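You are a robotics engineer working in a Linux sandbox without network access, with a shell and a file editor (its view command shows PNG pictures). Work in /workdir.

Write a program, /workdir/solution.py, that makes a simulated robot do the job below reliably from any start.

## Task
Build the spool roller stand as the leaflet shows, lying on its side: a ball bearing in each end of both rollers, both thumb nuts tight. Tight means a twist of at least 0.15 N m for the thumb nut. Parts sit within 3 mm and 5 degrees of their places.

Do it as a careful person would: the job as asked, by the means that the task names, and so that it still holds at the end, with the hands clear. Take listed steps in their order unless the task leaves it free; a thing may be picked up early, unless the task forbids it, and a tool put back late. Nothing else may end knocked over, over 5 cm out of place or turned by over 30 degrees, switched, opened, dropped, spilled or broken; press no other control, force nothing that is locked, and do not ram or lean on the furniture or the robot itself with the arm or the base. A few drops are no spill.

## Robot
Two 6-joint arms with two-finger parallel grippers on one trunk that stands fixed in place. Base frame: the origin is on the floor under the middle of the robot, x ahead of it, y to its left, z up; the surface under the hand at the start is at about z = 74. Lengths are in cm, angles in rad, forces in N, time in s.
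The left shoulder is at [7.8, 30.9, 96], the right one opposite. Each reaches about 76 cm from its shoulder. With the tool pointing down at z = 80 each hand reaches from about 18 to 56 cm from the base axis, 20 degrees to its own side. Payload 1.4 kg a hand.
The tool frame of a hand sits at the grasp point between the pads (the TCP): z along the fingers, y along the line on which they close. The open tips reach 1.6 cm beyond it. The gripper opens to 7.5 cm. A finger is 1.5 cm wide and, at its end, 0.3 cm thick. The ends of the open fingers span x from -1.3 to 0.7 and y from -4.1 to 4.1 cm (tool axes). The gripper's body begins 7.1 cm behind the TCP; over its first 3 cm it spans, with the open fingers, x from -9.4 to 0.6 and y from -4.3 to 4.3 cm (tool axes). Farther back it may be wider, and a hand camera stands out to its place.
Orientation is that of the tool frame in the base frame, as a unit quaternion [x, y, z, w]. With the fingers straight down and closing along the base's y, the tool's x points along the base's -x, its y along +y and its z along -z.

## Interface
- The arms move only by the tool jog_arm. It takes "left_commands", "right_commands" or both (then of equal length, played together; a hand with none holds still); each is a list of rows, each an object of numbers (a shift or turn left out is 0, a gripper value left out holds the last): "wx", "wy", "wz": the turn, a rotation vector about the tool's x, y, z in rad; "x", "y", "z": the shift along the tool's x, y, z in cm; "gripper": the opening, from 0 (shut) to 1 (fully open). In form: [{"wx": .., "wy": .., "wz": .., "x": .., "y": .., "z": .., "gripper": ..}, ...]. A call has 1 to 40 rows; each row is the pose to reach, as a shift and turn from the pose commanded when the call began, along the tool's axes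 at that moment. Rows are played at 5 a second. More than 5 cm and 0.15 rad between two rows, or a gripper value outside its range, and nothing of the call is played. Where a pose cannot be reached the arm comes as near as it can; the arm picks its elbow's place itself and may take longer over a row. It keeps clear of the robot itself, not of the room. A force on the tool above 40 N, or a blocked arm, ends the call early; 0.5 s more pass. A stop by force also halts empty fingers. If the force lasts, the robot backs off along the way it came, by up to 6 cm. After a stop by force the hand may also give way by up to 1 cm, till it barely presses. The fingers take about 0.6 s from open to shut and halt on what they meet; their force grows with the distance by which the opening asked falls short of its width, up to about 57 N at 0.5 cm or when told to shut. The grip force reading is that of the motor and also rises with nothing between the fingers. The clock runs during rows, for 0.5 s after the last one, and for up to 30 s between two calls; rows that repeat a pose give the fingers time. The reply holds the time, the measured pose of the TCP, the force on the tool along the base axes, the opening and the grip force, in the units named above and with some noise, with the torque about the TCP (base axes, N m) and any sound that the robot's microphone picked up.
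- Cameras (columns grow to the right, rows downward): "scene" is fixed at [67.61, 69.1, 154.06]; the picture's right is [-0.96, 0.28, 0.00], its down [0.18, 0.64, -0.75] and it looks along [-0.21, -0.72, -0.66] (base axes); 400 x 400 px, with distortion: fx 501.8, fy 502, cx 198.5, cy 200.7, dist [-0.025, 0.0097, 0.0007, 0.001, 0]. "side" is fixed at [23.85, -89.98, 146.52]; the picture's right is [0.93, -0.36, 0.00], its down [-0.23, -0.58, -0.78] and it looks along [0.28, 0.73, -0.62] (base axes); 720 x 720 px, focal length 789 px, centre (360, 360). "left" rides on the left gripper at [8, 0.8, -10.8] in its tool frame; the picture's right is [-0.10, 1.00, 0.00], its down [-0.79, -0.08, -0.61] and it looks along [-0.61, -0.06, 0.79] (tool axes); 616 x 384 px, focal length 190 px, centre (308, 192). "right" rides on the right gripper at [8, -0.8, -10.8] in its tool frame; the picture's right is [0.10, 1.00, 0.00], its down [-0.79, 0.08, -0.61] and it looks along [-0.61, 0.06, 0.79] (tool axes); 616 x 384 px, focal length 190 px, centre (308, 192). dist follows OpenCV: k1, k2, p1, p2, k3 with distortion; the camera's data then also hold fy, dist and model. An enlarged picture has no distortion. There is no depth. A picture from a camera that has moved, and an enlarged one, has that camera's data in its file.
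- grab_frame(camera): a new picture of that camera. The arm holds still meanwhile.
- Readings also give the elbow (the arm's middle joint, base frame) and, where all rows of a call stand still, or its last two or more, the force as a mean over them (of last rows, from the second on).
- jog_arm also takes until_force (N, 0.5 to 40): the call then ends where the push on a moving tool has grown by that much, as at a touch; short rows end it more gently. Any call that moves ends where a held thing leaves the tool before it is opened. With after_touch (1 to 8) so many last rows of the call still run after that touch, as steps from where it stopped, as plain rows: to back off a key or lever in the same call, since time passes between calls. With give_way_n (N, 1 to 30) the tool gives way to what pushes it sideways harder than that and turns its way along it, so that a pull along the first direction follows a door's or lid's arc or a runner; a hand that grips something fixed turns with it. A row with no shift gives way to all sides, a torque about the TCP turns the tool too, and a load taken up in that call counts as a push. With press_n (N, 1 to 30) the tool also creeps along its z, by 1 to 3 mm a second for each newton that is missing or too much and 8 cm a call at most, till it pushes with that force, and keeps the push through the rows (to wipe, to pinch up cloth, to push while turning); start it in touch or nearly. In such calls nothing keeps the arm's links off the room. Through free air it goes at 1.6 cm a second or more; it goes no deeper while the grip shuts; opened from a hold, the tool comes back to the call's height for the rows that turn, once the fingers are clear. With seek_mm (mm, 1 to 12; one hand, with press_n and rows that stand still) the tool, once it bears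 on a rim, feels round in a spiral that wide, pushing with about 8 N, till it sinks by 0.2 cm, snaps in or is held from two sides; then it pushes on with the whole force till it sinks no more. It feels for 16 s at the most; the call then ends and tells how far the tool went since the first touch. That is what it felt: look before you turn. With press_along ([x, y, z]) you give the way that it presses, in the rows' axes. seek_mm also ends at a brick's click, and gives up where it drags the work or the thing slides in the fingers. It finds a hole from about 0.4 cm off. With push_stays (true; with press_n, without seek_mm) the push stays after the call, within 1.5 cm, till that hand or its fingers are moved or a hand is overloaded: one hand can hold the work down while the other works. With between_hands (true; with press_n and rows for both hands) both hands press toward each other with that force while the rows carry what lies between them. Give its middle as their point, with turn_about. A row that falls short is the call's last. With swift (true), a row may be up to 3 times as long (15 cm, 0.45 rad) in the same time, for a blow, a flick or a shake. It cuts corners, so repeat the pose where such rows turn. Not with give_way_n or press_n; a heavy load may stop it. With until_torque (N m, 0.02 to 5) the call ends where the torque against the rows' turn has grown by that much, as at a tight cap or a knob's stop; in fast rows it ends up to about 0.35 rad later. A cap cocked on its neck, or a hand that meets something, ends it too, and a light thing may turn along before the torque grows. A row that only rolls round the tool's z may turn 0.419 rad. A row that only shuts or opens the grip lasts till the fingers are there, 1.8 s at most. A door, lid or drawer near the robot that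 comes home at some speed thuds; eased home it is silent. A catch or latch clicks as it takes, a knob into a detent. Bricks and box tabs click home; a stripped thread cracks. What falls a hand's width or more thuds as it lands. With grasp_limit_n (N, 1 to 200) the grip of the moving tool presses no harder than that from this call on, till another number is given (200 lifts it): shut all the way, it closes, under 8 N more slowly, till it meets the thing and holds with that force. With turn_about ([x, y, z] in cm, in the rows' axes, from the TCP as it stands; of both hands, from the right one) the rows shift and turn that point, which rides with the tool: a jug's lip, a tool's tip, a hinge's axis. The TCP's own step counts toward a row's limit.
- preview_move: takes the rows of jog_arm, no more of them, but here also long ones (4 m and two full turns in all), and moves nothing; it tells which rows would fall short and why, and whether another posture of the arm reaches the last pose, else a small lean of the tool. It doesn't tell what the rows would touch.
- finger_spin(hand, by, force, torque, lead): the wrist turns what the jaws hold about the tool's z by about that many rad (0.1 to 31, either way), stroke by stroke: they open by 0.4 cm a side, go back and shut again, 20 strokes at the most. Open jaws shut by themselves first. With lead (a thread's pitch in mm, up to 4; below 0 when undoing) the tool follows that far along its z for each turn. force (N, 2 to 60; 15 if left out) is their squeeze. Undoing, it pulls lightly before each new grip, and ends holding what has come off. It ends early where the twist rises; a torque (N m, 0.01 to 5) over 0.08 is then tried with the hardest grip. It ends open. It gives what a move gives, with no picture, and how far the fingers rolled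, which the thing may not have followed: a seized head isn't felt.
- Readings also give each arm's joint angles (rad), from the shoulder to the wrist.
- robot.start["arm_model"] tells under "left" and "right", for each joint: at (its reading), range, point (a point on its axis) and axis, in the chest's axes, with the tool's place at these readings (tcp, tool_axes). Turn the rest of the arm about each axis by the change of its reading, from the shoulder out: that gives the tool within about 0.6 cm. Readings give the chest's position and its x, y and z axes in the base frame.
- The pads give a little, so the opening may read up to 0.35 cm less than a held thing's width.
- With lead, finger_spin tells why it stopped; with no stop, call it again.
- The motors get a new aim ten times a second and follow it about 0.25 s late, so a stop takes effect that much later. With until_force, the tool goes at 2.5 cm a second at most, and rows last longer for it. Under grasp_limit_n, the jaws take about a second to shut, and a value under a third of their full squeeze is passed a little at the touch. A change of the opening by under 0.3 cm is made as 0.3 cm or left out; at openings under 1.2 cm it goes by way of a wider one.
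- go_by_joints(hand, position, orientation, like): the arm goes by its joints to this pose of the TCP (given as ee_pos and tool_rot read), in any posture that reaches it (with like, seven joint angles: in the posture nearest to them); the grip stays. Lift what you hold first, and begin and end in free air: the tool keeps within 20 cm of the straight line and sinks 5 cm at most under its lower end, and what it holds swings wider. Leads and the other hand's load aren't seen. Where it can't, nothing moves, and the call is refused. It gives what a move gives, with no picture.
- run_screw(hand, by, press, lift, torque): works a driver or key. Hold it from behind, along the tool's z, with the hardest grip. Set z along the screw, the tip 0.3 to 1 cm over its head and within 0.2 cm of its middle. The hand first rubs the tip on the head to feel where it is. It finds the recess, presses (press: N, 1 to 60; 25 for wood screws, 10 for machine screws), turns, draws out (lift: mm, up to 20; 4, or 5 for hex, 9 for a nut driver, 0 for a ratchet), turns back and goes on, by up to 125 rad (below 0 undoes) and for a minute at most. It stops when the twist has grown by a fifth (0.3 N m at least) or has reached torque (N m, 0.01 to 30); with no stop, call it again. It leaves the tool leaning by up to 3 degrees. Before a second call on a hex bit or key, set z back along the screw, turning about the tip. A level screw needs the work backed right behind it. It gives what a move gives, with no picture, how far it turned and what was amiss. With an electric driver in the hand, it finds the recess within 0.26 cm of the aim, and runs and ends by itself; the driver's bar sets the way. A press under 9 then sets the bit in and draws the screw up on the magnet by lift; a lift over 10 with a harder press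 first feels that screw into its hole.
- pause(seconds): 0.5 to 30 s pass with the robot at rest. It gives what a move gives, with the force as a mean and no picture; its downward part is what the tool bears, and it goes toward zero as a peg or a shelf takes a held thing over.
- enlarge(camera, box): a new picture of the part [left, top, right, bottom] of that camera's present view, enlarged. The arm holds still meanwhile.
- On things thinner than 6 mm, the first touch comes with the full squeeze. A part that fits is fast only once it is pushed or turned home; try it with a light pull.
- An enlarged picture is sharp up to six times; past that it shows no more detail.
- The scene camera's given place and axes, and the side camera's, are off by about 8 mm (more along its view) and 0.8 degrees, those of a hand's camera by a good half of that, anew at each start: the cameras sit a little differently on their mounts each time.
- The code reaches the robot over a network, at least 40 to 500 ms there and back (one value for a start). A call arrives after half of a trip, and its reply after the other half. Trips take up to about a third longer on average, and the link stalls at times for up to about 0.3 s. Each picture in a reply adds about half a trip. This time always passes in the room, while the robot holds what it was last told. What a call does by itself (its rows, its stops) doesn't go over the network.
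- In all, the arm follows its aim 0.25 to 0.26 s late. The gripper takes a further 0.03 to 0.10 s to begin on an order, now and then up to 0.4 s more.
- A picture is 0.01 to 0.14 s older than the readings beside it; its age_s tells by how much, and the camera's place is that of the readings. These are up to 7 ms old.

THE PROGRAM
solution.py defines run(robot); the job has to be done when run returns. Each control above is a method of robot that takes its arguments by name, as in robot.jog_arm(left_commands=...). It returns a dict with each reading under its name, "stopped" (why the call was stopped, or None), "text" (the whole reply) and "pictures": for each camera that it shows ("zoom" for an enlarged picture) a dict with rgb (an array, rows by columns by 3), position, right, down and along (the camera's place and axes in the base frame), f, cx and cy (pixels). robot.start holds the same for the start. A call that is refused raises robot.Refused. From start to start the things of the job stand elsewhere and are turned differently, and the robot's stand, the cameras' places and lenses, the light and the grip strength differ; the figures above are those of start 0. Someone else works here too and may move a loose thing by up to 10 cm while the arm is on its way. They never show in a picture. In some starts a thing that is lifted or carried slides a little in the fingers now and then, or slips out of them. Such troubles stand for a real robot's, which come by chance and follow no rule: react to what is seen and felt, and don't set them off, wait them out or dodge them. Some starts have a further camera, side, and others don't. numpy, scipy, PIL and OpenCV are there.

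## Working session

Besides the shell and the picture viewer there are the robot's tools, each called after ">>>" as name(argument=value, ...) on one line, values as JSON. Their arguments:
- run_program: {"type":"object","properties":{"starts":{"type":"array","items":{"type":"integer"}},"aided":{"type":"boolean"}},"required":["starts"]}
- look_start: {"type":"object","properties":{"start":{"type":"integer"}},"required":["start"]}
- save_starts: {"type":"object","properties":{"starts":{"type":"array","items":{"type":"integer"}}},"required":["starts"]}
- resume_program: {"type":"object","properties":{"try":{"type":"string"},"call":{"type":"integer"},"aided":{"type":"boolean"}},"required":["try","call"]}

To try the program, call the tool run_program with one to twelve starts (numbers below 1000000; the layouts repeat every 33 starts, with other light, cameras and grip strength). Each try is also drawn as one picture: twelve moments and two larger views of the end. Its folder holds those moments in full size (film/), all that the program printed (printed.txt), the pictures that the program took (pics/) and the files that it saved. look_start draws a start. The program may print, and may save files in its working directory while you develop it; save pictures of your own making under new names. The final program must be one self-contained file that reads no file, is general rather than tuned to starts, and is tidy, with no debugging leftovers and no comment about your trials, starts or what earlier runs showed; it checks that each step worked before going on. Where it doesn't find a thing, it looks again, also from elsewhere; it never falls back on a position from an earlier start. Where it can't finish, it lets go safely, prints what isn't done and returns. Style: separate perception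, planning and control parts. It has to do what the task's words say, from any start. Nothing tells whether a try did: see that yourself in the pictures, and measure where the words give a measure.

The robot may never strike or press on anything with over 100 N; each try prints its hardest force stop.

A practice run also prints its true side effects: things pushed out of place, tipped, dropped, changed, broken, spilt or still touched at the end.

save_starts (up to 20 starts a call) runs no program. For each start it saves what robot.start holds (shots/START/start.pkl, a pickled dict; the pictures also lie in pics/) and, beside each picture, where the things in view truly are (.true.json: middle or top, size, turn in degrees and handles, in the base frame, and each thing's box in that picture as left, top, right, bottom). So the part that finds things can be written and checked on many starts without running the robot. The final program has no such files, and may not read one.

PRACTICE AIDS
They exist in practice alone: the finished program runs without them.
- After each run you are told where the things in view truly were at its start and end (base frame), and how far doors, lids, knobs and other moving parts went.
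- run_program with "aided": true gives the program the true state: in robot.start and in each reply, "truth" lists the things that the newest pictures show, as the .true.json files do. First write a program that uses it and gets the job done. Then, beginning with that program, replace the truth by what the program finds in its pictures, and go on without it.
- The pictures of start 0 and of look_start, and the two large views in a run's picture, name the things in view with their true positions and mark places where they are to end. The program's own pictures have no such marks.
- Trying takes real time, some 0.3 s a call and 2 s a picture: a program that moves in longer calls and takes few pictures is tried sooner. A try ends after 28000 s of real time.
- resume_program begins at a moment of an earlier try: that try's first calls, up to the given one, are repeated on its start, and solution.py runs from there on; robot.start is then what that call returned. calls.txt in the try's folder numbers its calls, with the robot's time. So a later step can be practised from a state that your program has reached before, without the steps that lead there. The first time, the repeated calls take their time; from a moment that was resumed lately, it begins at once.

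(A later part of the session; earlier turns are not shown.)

View /workdir/view/a.png

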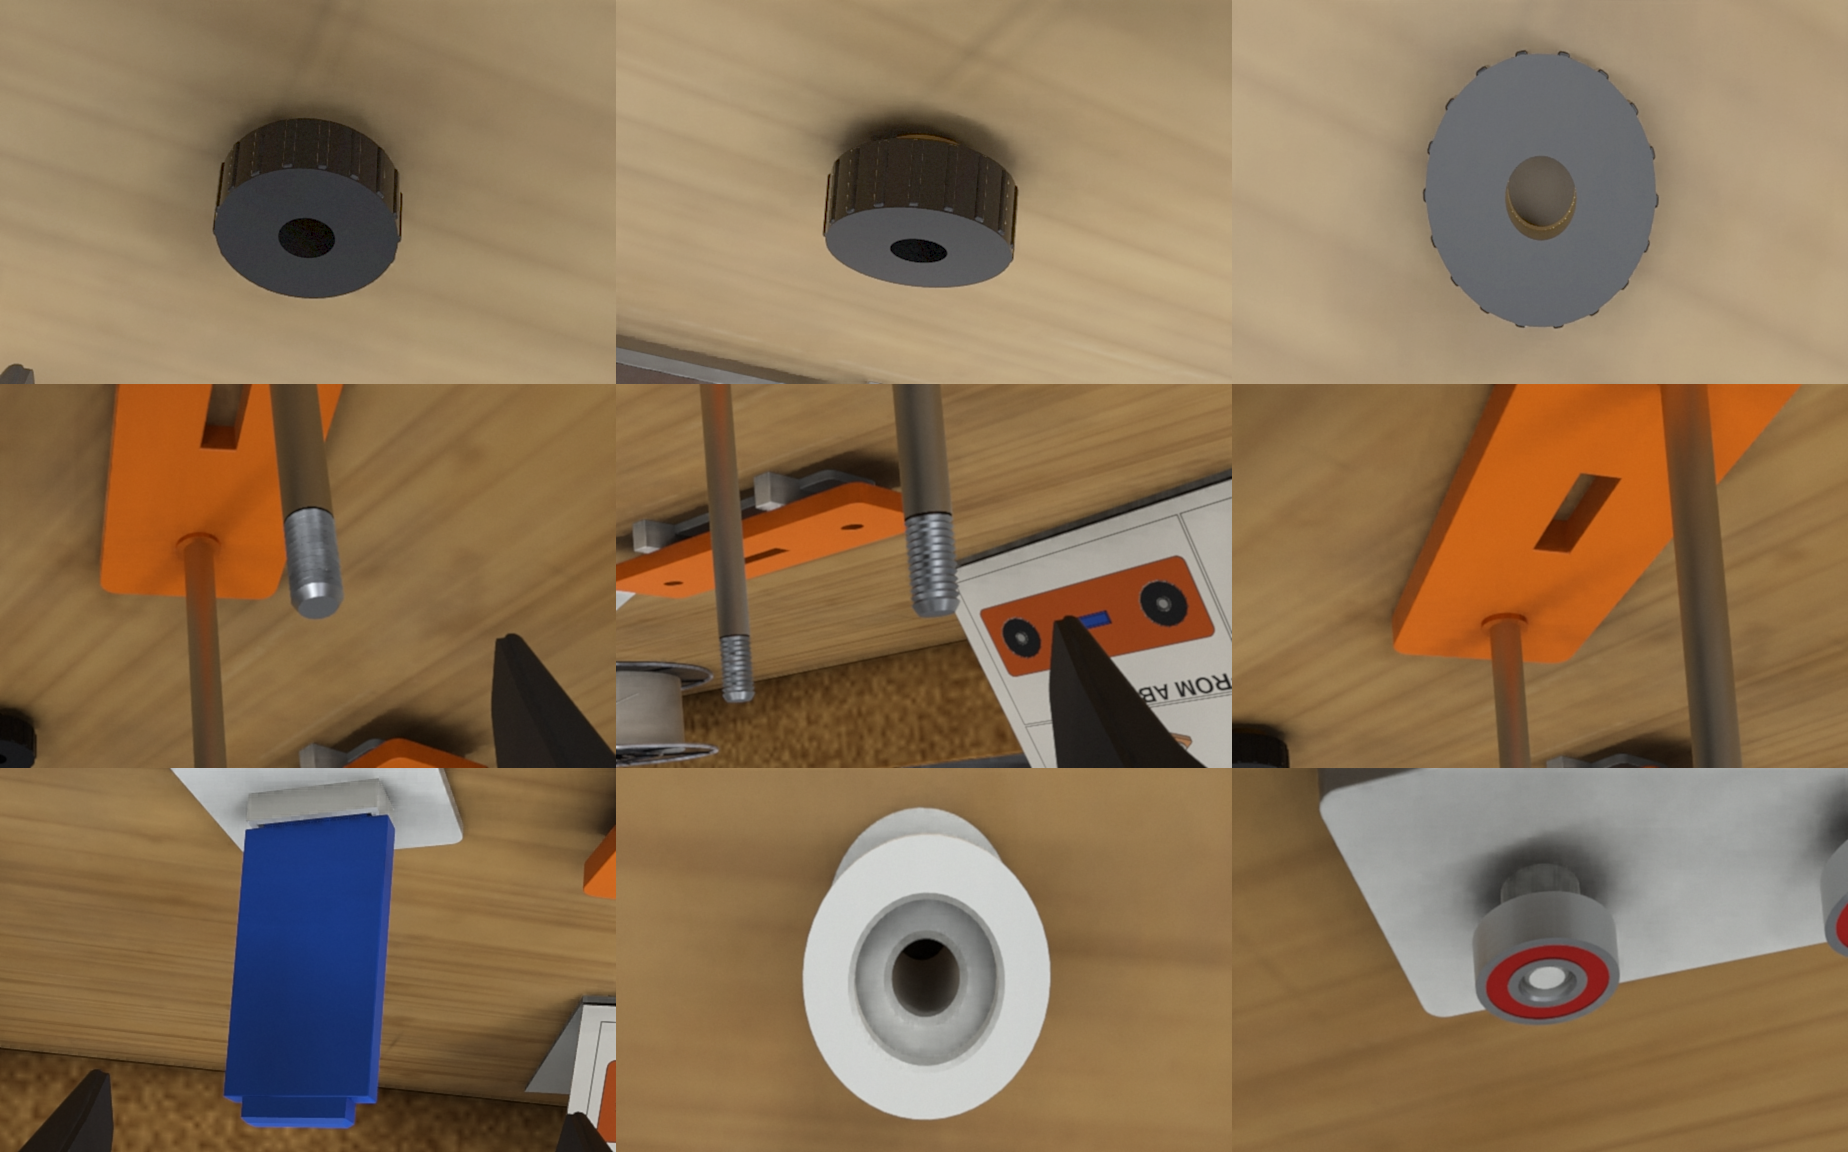

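```bash
cd /workdir && wc -l src/*.py dev/*.py && cat src/a_base.py src/b_shapes.py
```

```text
   108 src/a_base.py
   340 src/b_shapes.py
    88 src/b_zchain.py
   255 src/c_vision.py
   151 src/d_belief.py
   198 src/e_eye.py
   188 src/f_plan.py
    76 src/g_arm.py
    85 src/h_job.py
     4 dev/build.py
    48 dev/ex.py
     9 dev/fric.py
    79 dev/h.py
    36 dev/kin.py
    19 dev/mont.py
    12 dev/montage.py
  1489 dev/sol.py
    21 dev/t1.py
    17 dev/t2.py
    52 dev/t3.py
    35 dev/t4.py
    60 dev/t5.py
    19 dev/t6.py
    42 dev/viz.py
  3431 total
"""Builds the spool roller stand with two soft arms that are guided by their hand cameras.

The file has five parts: geometry, perception, planning, control and the job itself.
Lengths are in cm, angles in rad, and poses are 4 x 4 matrices.
"""
import itertools
from dataclasses import dataclass, replace

import cv2
import numpy as np
from scipy.linalg import block_diag
from scipy.spatial import ConvexHull
from scipy.spatial.transform import Rotation

# ======================================================================================
# Geometry
# ======================================================================================

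UP = np.array([0.0, 0.0, 1.0])
HANDS = ("left", "right")
DEG = np.pi / 180


def unit(v):
    v = np.asarray(v, float)
    return v / np.maximum(np.linalg.norm(v, axis=-1, keepdims=True), 1e-12)


def norm(v):
    return float(np.linalg.norm(v))


def wrap(angle, period=2 * np.pi):
    return (angle + period / 2) % period - period / 2


def rot(vector):
    return cv2.Rodrigues(np.asarray(vector, float))[0]


def rot_z(angle):
    return rot([0.0, 0.0, angle])


def rot_vector(matrix):
    return Rotation.from_matrix(matrix).as_rotvec()


def nearest_rotation(matrix):
    return Rotation.from_matrix(matrix).as_matrix()


def turn_between(a, b):
    """The smallest rotation that takes direction a to direction b."""
    a, b = unit(a), unit(b)
    axis = np.cross(a, b)
    return rot(unit(axis) * np.arctan2(norm(axis), a @ b))


def angle_between(a, b):
    return float(np.arccos(np.clip(unit(a) @ unit(b), -1, 1)))


def pose(position=(0, 0, 0), rotation=None):
    result = np.eye(4)
    result[:3, 3] = position
    if rotation is not None:
        result[:3, :3] = rotation
    return result


def inv(p):
    return pose(-p[:3, :3].T @ p[:3, 3], p[:3, :3].T)


def apply(p, points):
    return np.asarray(points, float) @ p[:3, :3].T + p[:3, 3]


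def shifted(p, shift):
    return pose(p[:3, 3] + shift, p[:3, :3])


def difference(a, b):
    """Shift and turn from pose a to pose b, in the axes of a."""
    step = inv(a) @ b
    return np.r_[step[:3, 3], rot_vector(step[:3, :3])]


def stepped(p, step):
    return p @ pose(step[:3], rot(step[3:]))


def blend(a, b, share):
    return stepped(a, difference(a, b) * share)


def heading(p):
    return float(np.arctan2(p[1, 0], p[0, 0]))


def lean(p):
    return angle_between(p[:3, 2], UP)


def upright(p):
    """The same pose with its z axis turned to the vertical."""
    return pose(p[:3, 3], turn_between(p[:3, 2], UP) @ p[:3, :3])


# ======================================================================================
# Geometry: the shapes of the parts, each with its origin in the middle of its underside
# ======================================================================================

TOP, BOTTOM = (0, 90), (0, -90)


@dataclass
class Edges:
    """Points on edges, with the way the edge runs and the way a colour channel rises across it."""
    points: np.ndarray
    tangents: np.ndarray
    rising: np.ndarray
    channels: np.ndarray
    weights: np.ndarray

    @staticmethod
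    def of(points, tangents, rising, channel, weight=1.0):
        count = len(points)
        return Edges(points, np.broadcast_to(tangents, (count, 3)), np.broadcast_to(rising, (count, 3)),
                     np.full(count, CHANNEL_INDEX[channel]), np.full(count, float(weight)))

    @staticmethod
    def join(pieces):
        return Edges(*(np.concatenate([getattr(p, name) for p in pieces]) for name in Edges.__annotations__))

    def subset(self, keep):
        return Edges(*(getattr(self, name)[keep] for name in Edges.__annotations__))

    def moved(self, where):
        turn = where[:3, :3].T
        return Edges(apply(where, self.points), self.tangents @ turn, self.rising @ turn, self.channels, self.weights)


@dataclass
class Block:
    """A convex solid: the planes of its faces, and points spread over its skin."""
    normals: np.ndarray
    offsets: np.ndarray
    skin: np.ndarray

    @staticmethod
    def box(low, high):
        grid = np.array(list(itertools.product(*(spaced(a, b) for a, b in zip(low, high)))))
        skin = grid[np.any(np.isclose(grid, low) | np.isclose(grid, high), axis=1)]
        return Block(np.vstack([np.eye(3), -np.eye(3)]), np.r_[high, -np.asarray(low, float)], skin)

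    @staticmethod
    def column(radius, bottom, top, centre=(0, 0), sides=16):
        normals = radial(np.arange(sides) * 2 * np.pi / sides)
        offsets = normals[:, :2] @ centre + radius * np.cos(np.pi / sides)
        skin = np.vstack([circle(radius, z, centre, int(6 + 8 * radius))[0] for z in spaced(bottom, top)])
        return Block(np.vstack([normals, UP, -UP]), np.r_[offsets, top, -bottom], skin)

    @staticmethod
    def hull(corners):
        planes = np.unique(ConvexHull(corners).equations.round(6), axis=0)
        return Block(planes[:, :3], -planes[:, 3], np.array(corners, float))

    def grown(self, margin):
        return Block(self.normals, self.offsets + margin, self.skin)

    def moved(self, where):
        normals = self.normals @ where[:3, :3].T
        return Block(normals, self.offsets + normals @ where[:3, 3], apply(where, self.skin))

    def distance(self, points):
        """A lower bound of each point's distance, below zero inside."""
        return (points @ self.normals.T - self.offsets).max(-1)

    def blocks(self, eye, points):
        """Whether the solid lies between the eye and each point."""
        room = self.offsets - 0.015 - self.normals @ eye
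        rate = (points - eye) @ self.normals.T
        share = room / np.where(np.abs(rate) < 1e-9, 1e-9, rate)
        enter = np.where(rate < 0, share, 0).max(-1)
        leave = np.where(rate >= 0, share, 1).min(-1)
        return enter < leave


def spaced(low, high, spacing=0.7):
    return np.linspace(low, high, 1 + int(np.ceil((high - low) / spacing)))


def radial(angles):
    return np.stack([np.cos(angles), np.sin(angles), np.zeros_like(angles)], -1)


def circle(radius, height, centre=(0, 0), count=48):
    """A level circle as its points and their outward directions."""
    outward = radial((np.arange(count) + 0.5) * 2 * np.pi / count)
    return outward * radius + [centre[0], centre[1], height], outward


def rectangle(half_x, half_y, height, corner=0.1, spacing=0.25):
    """The straight sides of a level rectangle as their points and outward directions."""
    points, outward = [], []
    for axis, sign in itertools.product((0, 1), (-1, 1)):
        half = (half_x, half_y)
        reach = half[1 - axis] - corner
        side = np.full((max(3, int(2 * reach / spacing)), 3), float(height))
        side[:, axis], side[:, 1 - axis] = sign * half[axis], np.linspace(-reach, reach, len(side))
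        points.append(side)
        outward.append(np.tile(sign * np.eye(3)[axis], (len(side), 1)))
    return np.vstack(points), np.vstack(outward)


def facing(eye, points, normals):
    return np.einsum("ni,ni->n", unit(eye - points), np.broadcast_to(normals, points.shape))


def marking(eye, outline, channel, inward=True, weight=1.0, face=UP):
    """An outline on a level face, across which the channel rises inward or outward."""
    points, outward = outline
    edges = Edges.of(points, np.cross(UP, outward), -outward if inward else outward, channel, weight)
    return edges.subset(facing(eye, points, face) > 0.1)


def rim(eye, outline, slopes, channel, sign=1, weight=1.0):
    """Those parts of a rim that stand out against what lies behind.

    slopes tells how many degrees the normals of the rim's two faces point above the level.
    """
    points, outward = outline
    first, second = (outward * np.cos(s * DEG) + UP * np.sin(s * DEG) for s in slopes)
    edges = Edges.of(points, np.cross(UP, outward), -sign * unit(first + second), channel, weight)
    return edges.subset(facing(eye, points, first) * facing(eye, points, second) < 0)


def flanks(eye, radius, bottom, top, channel, centre=(0, 0), sign=1, weight=1.0, spacing=0.2):
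    """The two lines along which an upright cylinder ends for the eye."""
    away = eye[:2] - centre
    bearing, spread = np.arctan2(away[1], away[0]), np.arccos(min(1.0, radius / max(norm(away), 1e-6)))
    heights = np.linspace(bottom, top, max(3, int((top - bottom) / spacing)))
    outward = np.repeat(radial(np.array([bearing - spread, bearing + spread])), len(heights), axis=0)
    points = outward * radius + [centre[0], centre[1], 0] + np.tile(heights, 2)[:, None] * UP
    return Edges.of(points, UP, -sign * outward, channel, weight).subset(np.full(len(points), spread > 0.5))


def box_outline(eye, low, high, channel, skip=None, spacing=0.15):
    """The silhouette of a box, without the edges of the face whose normal is skip."""
    pieces = []
    for axis, signs in itertools.product(range(3), itertools.product((-1, 1), repeat=2)):
        others = [k for k in range(3) if k != axis]
        normals = [sign * np.eye(3)[k] for k, sign in zip(others, signs)]
        if skip is not None and any(n @ skip > 0.5 for n in normals):
            continue
        points = np.zeros((max(2, int((high[axis] - low[axis]) / spacing)), 3))
        points[:, axis] = np.linspace(low[axis] + 0.12, high[axis] - 0.12, len(points))
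        for k, sign in zip(others, signs):
            points[:, k] = high[k] if sign > 0 else low[k]
        edges = Edges.of(points, np.eye(3)[axis], -normals[0] - normals[1], channel)
        pieces.append(edges.subset(facing(eye, points, normals[0]) * facing(eye, points, normals[1]) < 0))
    return Edges.join(pieces)


class Shape:
    """What all parts have: solids, the edges that an eye sees, and the turns that leave them the same."""
    name: str
    height: float
    solids: list
    rests = (0.0,)                # heights above the bench at which it may be found
    symmetry = np.pi              # the smallest turn that changes nothing; 0 for a round part
    fit_error = (0.015, 0.002)    # how well its edges can give its place and its attitude

    def edges(self, eye):
        raise NotImplementedError

    def skin(self):
        return np.vstack([solid.skin for solid in self.solids])

    def solids_at(self, where, margin=0.0):
        return [solid.grown(margin).moved(where) for solid in self.solids]

    def against_background(self, eye, edges, solids):
        behind = edges.points + unit(edges.points - eye) * 30
        return edges.subset(~np.any([solid.blocks(eye, behind) for solid in solids], axis=0))


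class Plate(Shape):
    length, width, thickness = 15.0, 5.0, 0.8
    slot = (3.1, 0.9)
    axles = ((-5.0, 0.0), (5.0, 0.0))
    slab = Block.box((-7.5, -2.5, 0), (7.5, 2.5, 0.8))

    def slab_edges(self, eye):
        top, bottom = (rectangle(self.length / 2, self.width / 2, z, 0.6) for z in (self.thickness, 0))
        slot = rectangle(self.slot[0] / 2, self.slot[1] / 2, self.thickness, 0.12, 0.15)
        return [rim(eye, top, TOP, "orange"), rim(eye, bottom, BOTTOM, "orange", weight=0.6),
                marking(eye, slot, "bright", inward=False)]


class SidePlate(Plate):
    name, height, rests = "side plate", 0.8, (1.2, 0.0)
    hole_radius = 0.45
    solids = [Plate.slab]

    def edges(self, eye):
        holes = [marking(eye, circle(self.hole_radius, self.height, c, 16), "bright", False) for c in self.axles]
        return Edges.join(self.slab_edges(eye) + holes)


class AxlePlate(Plate):
    name, height = "axle plate", 10.1
    thread, radius, chamfer = 8.6, 0.4, 0.13
    solids = [Plate.slab] + [Block.column(0.38, 0.8, 10.0, c) for c in Plate.axles]

    def tip_edges(self, eye):
        pieces = []
        for centre in self.axles:
            shoulder = self.height - self.chamfer
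            pieces += [flanks(eye, self.radius, self.thread + 0.3, shoulder - 0.05, "steel", centre, spacing=0.12),
                       rim(eye, circle(self.radius, shoulder, centre, 32), (0, 45), "steel"),
                       rim(eye, circle(self.radius - self.chamfer, self.height, centre, 24), (45, 90), "steel")]
        return pieces

    def edges(self, eye):
        return Edges.join(self.slab_edges(eye) + self.tip_edges(eye))


class Bearing(Shape):
    name, height, rests, symmetry = "bearing", 0.7, (1.6, 0.0), 0
    fit_error = (0.03, 0.015)
    radius = 1.1
    seal = (0.6, 0.95)
    solids = [Block.column(1.1, 0, 0.7)]

    def edges(self, eye):
        return Edges.join([marking(eye, circle(self.seal[1], self.height), "red"),
                           marking(eye, circle(self.seal[0], self.height, count=32), "red", inward=False)])


class Roller(Shape):
    name, height, symmetry = "roller", 7.4, 0
    fit_error = (0.03, 0.004)
    radius, flange_radius, flange = 1.5, 1.9, 0.3
    solids = [Block.column(1.5, 0, 7.4), Block.column(1.9, 0, 0.3), Block.column(1.9, 7.1, 7.4)]

    def edges(self, eye):
        pieces = [flanks(eye, self.radius, self.flange + 0.2, self.height - self.flange - 0.2, "pale")]
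        for bottom in (0, self.height - self.flange):
            for z, face in ((bottom, BOTTOM), (bottom + self.flange, TOP)):
                edges = rim(eye, circle(self.flange_radius, z, count=64), face, "pale")
                pieces.append(self.against_background(eye, edges, self.solids[:1]))
        return Edges.join(pieces)


class Brace(Shape):
    name, height, rests = "cross brace", 9.1, (0.5,)
    fit_error = (0.03, 0.006)
    width, thickness = 4.2, 0.8
    tab_width, tab = 3.0, 0.7
    solids = [Block.box((-2.1, -0.4, 0.7), (2.1, 0.4, 8.4)), Block.box((-1.5, -0.4, 0.1), (1.5, 0.4, 9.0))]

    def edges(self, eye):
        x, y, tab_x = self.width / 2, self.thickness / 2, self.tab_width / 2
        edges = Edges.join([box_outline(eye, (-x, -y, self.tab), (x, y, self.height - self.tab), "blue"),
                            box_outline(eye, (-tab_x, -y, self.height - self.tab), (tab_x, y, self.height - 0.08),
                                        "blue", skip=-UP)])
        return self.against_background(eye, edges, [solid.grown(-0.05) for solid in self.solids])


class Nut(Shape):
    name, height, symmetry = "thumb nut", 1.2, 0
    fit_error = (0.05, 0.03)
    radius = 1.4
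    solids = [Block.column(1.4, 0, 1.2)]

    def edges(self, eye):
        return Edges.join([rim(eye, circle(self.radius, self.height, count=64), TOP, "bright", -1),
                           rim(eye, circle(self.radius, 0, count=64), BOTTOM, "bright", -1, 0.5),
                           flanks(eye, self.radius, 0.1, self.height - 0.1, "bright", sign=-1, weight=0.5)])


SIDE_PLATE, AXLE_PLATE, BEARING, ROLLER, BRACE, NUT = SidePlate(), AxlePlate(), Bearing(), Roller(), Brace(), Nut()


class Stand(AxlePlate):
    """The axle plate with the parts that are on it so far."""

    def __init__(self, parts=()):
        self.parts = list(parts)
        self.solids = AXLE_PLATE.solids + [s for shape, seat in self.parts for s in shape.solids_at(seat)]

    def edges(self, eye):
        pieces = self.slab_edges(eye)
        shapes = [shape for shape, _ in self.parts]
        if ROLLER not in shapes:
            pieces += self.tip_edges(eye)
        for shape, seat in self.parts:
            if shape is SIDE_PLATE:
                pieces += [edges.moved(seat) for edges in shape.slab_edges(apply(inv(seat), eye))[:2]]
        return Edges.join(pieces)


class FingerOutline(Shape):
    """The fingers as their own camera sees them, dark against the bench; the origin is the TCP."""
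    solids = []
    lines = (((0.51, 0.06, 1.45), (0.56, 0.16, 1.45), (0, 0, 1), 3),          # from, to, way out, points
             ((0.54, 0.35, 1.06), (0.55, 0.77, -1.32), (0, 1, 0), 20),
             ((0.59, 1.01, -1.95), (0.61, 1.73, -3.7), (0, 1, 0), 16),
             ((0.32, 0.0, 1.47), (-0.38, 0.0, 1.47), (0, -1, 0), 6),
             ((-0.96, 0.0, 1.12), (-2.85, 0.0, -1.47), (0, -1, 0), 16))

    def __init__(self, opening):
        self.opening = opening

    def edges(self, eye):
        pieces = []
        for side, (first, last, way_out, count) in itertools.product((-1, 1), self.lines):
            if way_out[1] < 0 and side * eye[1] > self.opening / 2 - 0.3:
                continue
            mirror = np.array([1, side, 1])
            points = (np.linspace(first, last, count) + [0, self.opening / 2, 0]) * mirror
            pieces.append(Edges.of(points, unit(points[-1] - points[0]), way_out * mirror, "bright",
                                   3 if way_out[2] else 1))
        return Edges.join(pieces)


FINGERTIPS = np.array([0.0, 0.0, 1.2])
FINGER_SECTIONS = ((1.6, -0.7, 0.6, 0.3), (-1.5, -3.2, 0.7, 0.8), (-4.7, -8.5, 0.7, 2.2), (-7.1, -9.5, 0.7, 2.8))
GRIPPER_BODY = Block.box((-9.4, -4.6, -14), (0.7, 4.6, -6.8))
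HAND_CAMERA = Block.box((0, -2.8, -14), (10.5, 2.8, -8.8))
WRIST = Block.box((-16, -4.5, -28), (0, 4.5, -13))


def finger_corners(section, side):
    z, back, front, thickness = section
    return [(x, side * y, z) for x in (back, front) for y in (0, thickness)]


FINGERS = {side: [Block.hull(finger_corners(a, side) + finger_corners(b, side))
                  for a, b in itertools.pairwise(FINGER_SECTIONS)] for side in (-1, 1)}


def gripper_solids(opening):
    """The fingers and their body, in the tool's axes."""
    return [solid.moved(pose((0, side * opening / 2, 0))) for side in (-1, 1) for solid in FINGERS[side]] + [GRIPPER_BODY]
```

```bash
cd /workdir && cat src/b_zchain.py src/c_vision.py
```

```text
# ======================================================================================
# Geometry: the arms
# ======================================================================================

def skew(v):
    return np.cross(np.eye(3), v)


def poses(positions, rotations):
    """Like pose, for any number of them."""
    result = np.zeros(np.shape(rotations)[:-2] + (4, 4))
    result[..., :3, :3], result[..., :3, 3], result[..., 3, 3] = rotations, positions, 1
    return result


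class Chain:
    """The kinematics of one arm as its readings describe it; all methods take whole batches."""

    def __init__(self, start, hand):
        model = start["arm_model"][hand]
        chest = pose(start["chest position"], nearest_rotation(np.transpose(start["chest axes"])))
        used = [i for i, (low, high) in enumerate(model["range"]) if high > low]
        self.home = np.array(model["at"])[used]
        self.low, self.high = np.array(model["range"])[used].T
        self.points = apply(chest, np.array(model["point"])[used])
        self.axes = unit(np.array(model["axis"])[used] @ chest[:3, :3].T)
        self.tool = chest @ pose(model["tcp"], nearest_rotation(np.transpose(model["tool_axes"])))
        self.shoulder = self.points[0]
        self.generators = np.zeros((len(used), 4, 4))
        for generator, axis, point in zip(self.generators, self.axes, self.points):
            generator[:3, :3], generator[:3, 3] = skew(axis), np.cross(point, axis)

    def links(self, joints):
        """How each link has moved from its home; the links are the first axis of the result."""
        turns = np.moveaxis(np.asarray(joints) - self.home, -1, 0)[..., None, None]
        steps = [np.eye(4) + np.sin(t) * g + (1 - np.cos(t)) * (g @ g) for t, g in zip(turns, self.generators)]
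        return np.array(list(itertools.accumulate(steps, np.matmul)))

    def forward(self, joints):
        return self.links(joints)[-1] @ self.tool

    def motion(self, joints):
        """The tool's pose, and the shift and turn that each joint gives the tool's point."""
        links = self.links(joints)
        tool = links[-1] @ self.tool
        axes = np.einsum("j...ab,jb->j...a", links[..., :3, :3], self.axes)
        points = np.einsum("j...ab,jb->j...a", links[..., :3, :3], self.points) + links[..., :3, 3]
        return tool, np.moveaxis(np.concatenate([np.cross(axes, tool[..., :3, 3] - points), axes], -1), 0, -1)

    def bearing(self, points):
        away = np.asarray(points)[..., :2] - self.shoulder[:2]
        return np.arctan2(away[..., 1], away[..., 0])

    def seed(self, targets):
        """The home posture, swung round to each target and rolled like it."""
        joints = np.tile(self.home, (len(targets), 1))
        swing = wrap(self.bearing(targets[:, :3, 3]) - self.bearing(self.tool[:3, 3]))
        joints[:, 0] += swing * np.sign(self.axes[0, 2])
        turn = np.swapaxes(self.forward(joints)[:, :3, :3], 1, 2) @ targets[:, :3, :3]
        roll = np.arctan2(turn[:, 1, 0] - turn[:, 0, 1], turn[:, 0, 0] + turn[:, 1, 1])
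        joints[:, -1] = wrap(joints[:, -1] + roll * np.sign(self.axes[-1] @ self.tool[:3, 2]))
        return joints

    def inverse(self, targets, seed=None):
        """The joints for each target, whatever their limits, and whether they do reach it."""
        batch = np.reshape(targets, (-1, 4, 4))
        joints = self.seed(batch) if seed is None else np.array(np.broadcast_to(seed, (len(batch), 6)))
        scale = np.array([1, 1, 1, 20, 20, 20])
        busy = np.arange(len(batch))
        for _ in range(25):
            tool, motion = self.motion(joints[busy])
            turn = Rotation.from_matrix(batch[busy, :3, :3] @ np.swapaxes(tool[:, :3, :3], 1, 2)).as_rotvec()
            miss = np.hstack([batch[busy, :3, 3] - tool[:, :3, 3], turn]) * scale
            off = np.abs(miss).max(1) > 1e-3
            busy, miss, motion = busy[off], miss[off], motion[off] * scale[:, None]
            if not len(busy):
                break
            back = np.swapaxes(motion, 1, 2)
            step = np.linalg.solve(back @ motion + 0.3 * np.eye(6), back @ miss[..., None])[..., 0]
            joints[busy] += step / np.maximum(1, np.abs(step).max(1, keepdims=True) / 0.4)
        shape = np.shape(targets)[:-2]
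        return joints.reshape(shape + (6,)), ~np.isin(np.arange(len(batch)), busy).reshape(shape)

    def room(self, joints):
        """How far the joint that is nearest to a limit is from it."""
        return np.minimum(joints - self.low, self.high - joints).min(-1)


# ======================================================================================
# Perception: pictures, and fitting a shape to the edges in them
# ======================================================================================

WOOD = np.array([1.0, 0.72, 0.39])
CHANNELS = {                      # weights on red, green and blue once the bench has the colour WOOD
    "orange": (1.0, -1.39, 0.0),
    "red": (1.0, -0.5, -0.5),
    "blue": (-0.5, 0.0, 1.0),
    "pale": (-0.39, 0.0, 1.0),
    "steel": (-0.39, 0.0, 1.0),
    "bright": (0.5, 0.4, 0.1),
}
CHANNEL_INDEX = {name: i for i, name in enumerate(CHANNELS)}


def camera_pose(data):
    return pose(data["position"], nearest_rotation(np.column_stack([data["right"], data["down"], data["along"]])))


def colour_gains(rgb):
    """The factors that give the bench in this picture the colour WOOD."""
    colours = rgb.reshape(-1, 3) + 1.0
    redder, yellower = np.log(colours[:, 0] / colours[:, 1]), np.log(colours[:, 1] / colours[:, 2])
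    wooden = (redder > 0.05) & (redder < 0.55) & (yellower > 0.4) & (yellower < 0.95) & (colours[:, 0] > 60)
    return WOOD / np.median(colours[wooden] if wooden.any() else colours, axis=0)


class Picture:
    """A picture with its camera's pose and its colours scaled to those of the bench."""

    def __init__(self, data, gains):
        self.rgb = data["rgb"].astype(np.float32) * gains.astype(np.float32)
        self.pose = camera_pose(data)
        self.f = float(data["f"])
        self.centre = np.array([data["cx"], data["cy"]], float) - 0.5
        self.size = np.array(self.rgb.shape[1::-1])
        self.channels = self.rgb @ np.array(list(CHANNELS.values()), np.float32).T
        self.channels[..., CHANNEL_INDEX["steel"]] = self.channels[..., CHANNEL_INDEX["steel"]].clip(None, 0.22)
        self.blockers = []
        self.known_gradients = {}

    def project(self, points):
        local = apply(inv(self.pose), points)
        return self.centre + self.f * local[..., :2] / np.maximum(local[..., 2:], 0.1)

    def ray(self, pixels):
        flat = (np.asarray(pixels, float) - self.centre) / self.f
        return unit(np.concatenate([flat, np.ones_like(flat[..., :1])], -1)) @ self.pose[:3, :3].T

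    def on_level(self, pixels, height):
        """Where the rays through these pixels meet a level plane."""
        rays = self.ray(pixels)
        reach = (height - self.pose[2, 3]) / np.minimum(rays[..., 2:], -1e-3)
        return self.pose[:3, 3] + rays * reach

    def holds(self, pixels, margin=2):
        return np.all((pixels >= margin) & (pixels <= self.size - 1 - margin), axis=-1)

    def sample(self, pixels, image=None):
        image = self.rgb if image is None else image
        grid = np.asarray(pixels, np.float32).reshape(len(pixels), -1, 2)
        values = cv2.remap(image, grid[..., 0], grid[..., 1], cv2.INTER_LINEAR, borderMode=cv2.BORDER_REPLICATE)
        return values.reshape(np.shape(pixels)[:-1] + image.shape[2:])

    def gradients(self, blur):
        """For each pixel and channel, the rise across an edge that is about blur pixels wide."""
        if blur not in self.known_gradients:
            smooth = cv2.GaussianBlur(self.channels, (0, 0), blur)
            self.known_gradients[blur] = np.stack(np.gradient(smooth, axis=(1, 0)), -1) * 2.5 * blur
        return self.known_gradients[blur]

    def sees(self, points, blockers=()):
        """Which of these points lie in the picture and behind none of the solids."""
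        eye = self.pose[:3, 3]
        seen = self.holds(self.project(points)) & ((points - eye) @ self.pose[:3, 2] > 1)
        for solid in itertools.chain(self.blockers, blockers):
            seen[seen] = ~solid.blocks(eye, points[seen])
        return seen


@dataclass
class Fit:
    pose: np.ndarray
    spread: np.ndarray            # covariance of the shift and turn, in the shape's axes
    matched: np.ndarray           # for each edge point in view, whether it lies on an edge
    channels: np.ndarray          # and its colour channel

    def good(self, share=0.6, count=20, channel=None):
        matched = self.matches(channel)
        return matched.sum() >= max(count, share * len(matched))

    def matches(self, channel=None):
        return self.matched if channel is None else self.matched[self.channels == CHANNEL_INDEX[channel]]


def edge_offsets(picture, pixels, normals, channels, reach):
    """Along each normal, the offset of the likeliest rising edge within reach, and whether there is one."""
    stride = max(0.5, reach / 12)
    steps = np.arange(-reach - 2, reach + 2.01, stride)
    sideways = np.array([-1.5, 0.0, 1.5])[:, None] * np.stack([-normals[:, 1], normals[:, 0]], -1)[:, None]
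    grid = pixels[:, None, None] + steps[:, None, None] * normals[:, None, None] + sideways[:, None]
    profiles = np.zeros(grid.shape[:2], np.float32)
    for channel in np.unique(channels):
        rows = channels == channel
        profiles[rows] = picture.sample(grid[rows], picture.channels[..., channel]).mean(-1)
    blur = max(0.8 / stride, 0.8)
    taps = np.arange(-int(3 * blur + 0.5), int(3 * blur + 0.5) + 1)
    kernel = taps * np.exp(-0.5 * (taps / blur) ** 2)
    rise = cv2.filter2D(profiles, -1, (kernel / kernel[taps > 0].sum())[None].astype(np.float32),
                        borderType=cv2.BORDER_REPLICATE)
    middle = rise[:, 1:-1]
    peaks = (middle > rise[:, :-2]) & (middle >= rise[:, 2:]) & (middle > 0.02)
    merit = np.where(peaks, np.sqrt(np.clip(middle, 0, 0.25)) * np.exp(-0.5 * (steps[1:-1] / reach) ** 2), 0)
    best = merit.argmax(1) + 1
    rows = np.arange(len(best))
    before, at, after = rise[rows, best - 1], rise[rows, best], rise[rows, best + 1]
    offsets = steps[best] + stride * 0.5 * (before - after) / np.minimum(before - 2 * at + after, -1e-9)
    return offsets, merit.max(1) > 0


@dataclass
class Outline:
    """The edge points of a shape as a picture would show them."""
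    edges: Edges
    pixels: np.ndarray
    normals: np.ndarray
    slopes: np.ndarray            # pixels along the normal for each shift and turn of the shape
    scale: float                  # pixels per cm


def outline_in(picture, shape, where, blockers=()):
    to_camera = inv(picture.pose) @ where
    eye = inv(to_camera)[:3, 3]
    edges = shape.edges(eye)
    seen = picture.sees(apply(where, edges.points), blockers)
    for solid in shape.solids:
        seen[seen] = ~solid.blocks(eye, edges.points[seen])
    if seen.sum() < 3:
        return None
    edges = edges.subset(seen)
    local = apply(to_camera, edges.points)
    pixels = picture.centre + picture.f * local[:, :2] / local[:, 2:]
    slope = np.zeros((len(local), 2, 3))
    slope[:, 0, 0] = slope[:, 1, 1] = 1
    slope[:, :, 2] = -local[:, :2] / local[:, 2:]
    slope = (picture.f / local[:, 2])[:, None, None] * slope @ to_camera[:3, :3]
    along = unit(np.einsum("nij,nj->ni", slope, edges.tangents))
    normals = np.stack([-along[:, 1], along[:, 0]], -1)
    normals *= np.sign(np.einsum("ni,nij,nj->n", normals, slope, edges.rising) + 1e-12)[:, None]
    push = np.einsum("ni,nij->nj", normals, slope)
    slopes = np.hstack([push, np.cross(edges.points, push)])
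    return Outline(edges, pixels, normals, slopes, picture.f / np.median(local[:, 2]))


def measure_edges(shape, where, picture, reach_cm, blockers):
    """For the shape's edge points in view: offsets to the picture's edges, and how a step changes them."""
    outline = outline_in(picture, shape, where, blockers)
    if outline is None:
        return None
    reach = max(2.0, reach_cm * outline.scale)
    offsets, found = edge_offsets(picture, outline.pixels, outline.normals, outline.edges.channels, reach)
    return offsets, found, outline.slopes, outline.edges.weights, outline.edges.channels, np.full(len(offsets), reach)


def search_shape(shape, picture, guesses, radius, blockers=(), grain=0.12):
    """Slides each guess's outline over the picture by up to radius; gives the best pose and its score."""
    best = guesses[0], 0.0
    for guess in guesses:
        outline = outline_in(picture, shape, guess, blockers)
        if outline is None:
            continue
        stride = max(1.0, grain * outline.scale)
        gradients = picture.gradients(round(stride))
        span = np.arange(-int(radius * outline.scale / stride), int(radius * outline.scale / stride) + 1) * stride
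        shifts = np.stack(np.meshgrid(span, span), -1).reshape(-1, 2)
        shifts = shifts[np.hypot(*shifts.T) <= span[-1] + 1e-6]
        some = slice(None, None, 1 + len(outline.pixels) // 150)
        spots = np.clip(np.round(outline.pixels[some] + shifts[:, None]).astype(int), 0, picture.size - 1)
        local = gradients[spots[..., 1], spots[..., 0], outline.edges.channels[some]]
        across = np.einsum("snk,nk->sn", local, outline.normals[some])
        score = (np.clip(across / 0.08, 0, 1) * (across / (np.hypot(local[..., 0], local[..., 1]) + 1e-6)) ** 4).mean(1)
        score *= 1 - 0.1 * np.square(shifts).sum(1) / max(span[-1] ** 2, 1)
        if score.max() > best[1]:
            anchor = apply(guess, outline.edges.points.mean(0))
            moved = picture.on_level(picture.project(anchor) + shifts[score.argmax()], anchor[2])
            best = shifted(guess, moved - anchor), float(score.max())
    return best


def fit_shape(shape, pictures, guess, doubt, reach=0.6, blockers=(), start=None):
    """Moves a shape from a guessed pose onto the edges in the pictures.

    doubt is the covariance of the guess: three shifts and three turns in the shape's axes.
    reach is how far from its edges the search starts.
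    """
    stiffness = np.linalg.inv(doubt)
    where = guess if start is None else start
    result = Fit(where, doubt, np.zeros(0, bool), np.zeros(0, int))
    reaches = [r for r in reach * 0.6 ** np.arange(10) if r > 0.1] + [0.08, 0.05]
    for reach_cm in [reach] + reaches:
        found = [measure_edges(shape, where, p, reach_cm, blockers) for p in pictures]
        found = [m for m in found if m is not None]
        if not found:
            return result
        offsets, valid, slopes, weights, channels, limit = (np.concatenate(column) for column in zip(*found))
        drift = difference(guess, where)
        step = np.zeros(6)
        for share in (1.5, 1.0, 0.7, 0.5):
            width = np.maximum(limit * share, 1.2)
            misses = offsets - slopes @ step
            trust = weights * valid * np.clip(1 - (misses / width) ** 2, 0, 1) ** 2 / np.maximum(0.5 * width, 0.9) ** 2
            information = slopes.T @ (slopes * trust[:, None]) + stiffness
            step = np.linalg.solve(information, slopes.T @ (trust * offsets) - stiffness @ drift)
        where = stepped(where, step)
        close = valid & (np.abs(offsets - slopes @ step) < np.maximum(0.4 * limit, 1.0))
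        result = Fit(where, np.linalg.inv(information), close, channels)
    return result


def doubt_of(*deviations):
    return np.diag(np.square(np.hstack(deviations), dtype=float))


def find_shape(shape, pictures, guess, doubt, blockers=()):
    """Fits a shape, after a coarse search if the guess may be far off."""
    shift, turn = (np.sqrt(np.linalg.eigvalsh(doubt[k:k + 3, k:k + 3])[-1]) for k in (0, 3))
    radius = np.linalg.norm(shape.skin(), axis=1).max()
    if shift + turn * radius < 0.15:
        return fit_shape(shape, pictures, guess, doubt, 0.3, blockers)
    steps = int(min(2.5 * np.sqrt(doubt[5, 5]), shape.symmetry / 2) / (4 * DEG))
    guesses = [guess @ pose(rotation=rot_z(k * 4 * DEG)) for k in range(-steps, steps + 1)]
    start, _ = search_shape(shape, pictures[0], guesses, np.clip(3 * shift, 0.5, 4.0), blockers)
    return fit_shape(shape, pictures, guess, doubt, np.clip(2 * turn * radius, 0.3, 0.8), blockers, start)


def locate_camera(picture, nominal, opening):
    """The camera's true pose in the tool's axes, from the outline of the fingers."""
    fingers = FingerOutline(opening)
    picture.pose, picture.blockers = nominal, []
    span = np.arange(-1.4, 1.41, 0.07)
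    shifts = np.stack(np.meshgrid(span, span), -1).reshape(-1, 2)
    gradients = picture.gradients(2)[:, :, CHANNEL_INDEX["bright"]]
    best, start = 0.0, np.eye(4)
    for depth in np.arange(-2.0, 2.01, 0.25):
        guess = pose(nominal[:3, 2] * depth)
        outline = outline_in(picture, fingers, guess)
        spots = np.clip(np.round(outline.pixels + shifts[:, None] * outline.scale).astype(int), 0, picture.size - 1)
        score = np.clip((gradients[spots[..., 1], spots[..., 0]] * outline.normals).sum(-1) / 0.15, 0, 1).mean(1)
        if score.max() > best:
            best, start = score.max(), shifted(guess, nominal[:3, :2] @ shifts[score.argmax()])
    fit = fit_shape(fingers, [picture], np.eye(4), doubt_of([1.0] * 3, [0.003] * 3), 0.2, start=start)
    return inv(fit.pose) @ nominal if fit.good(0.75) else None
```

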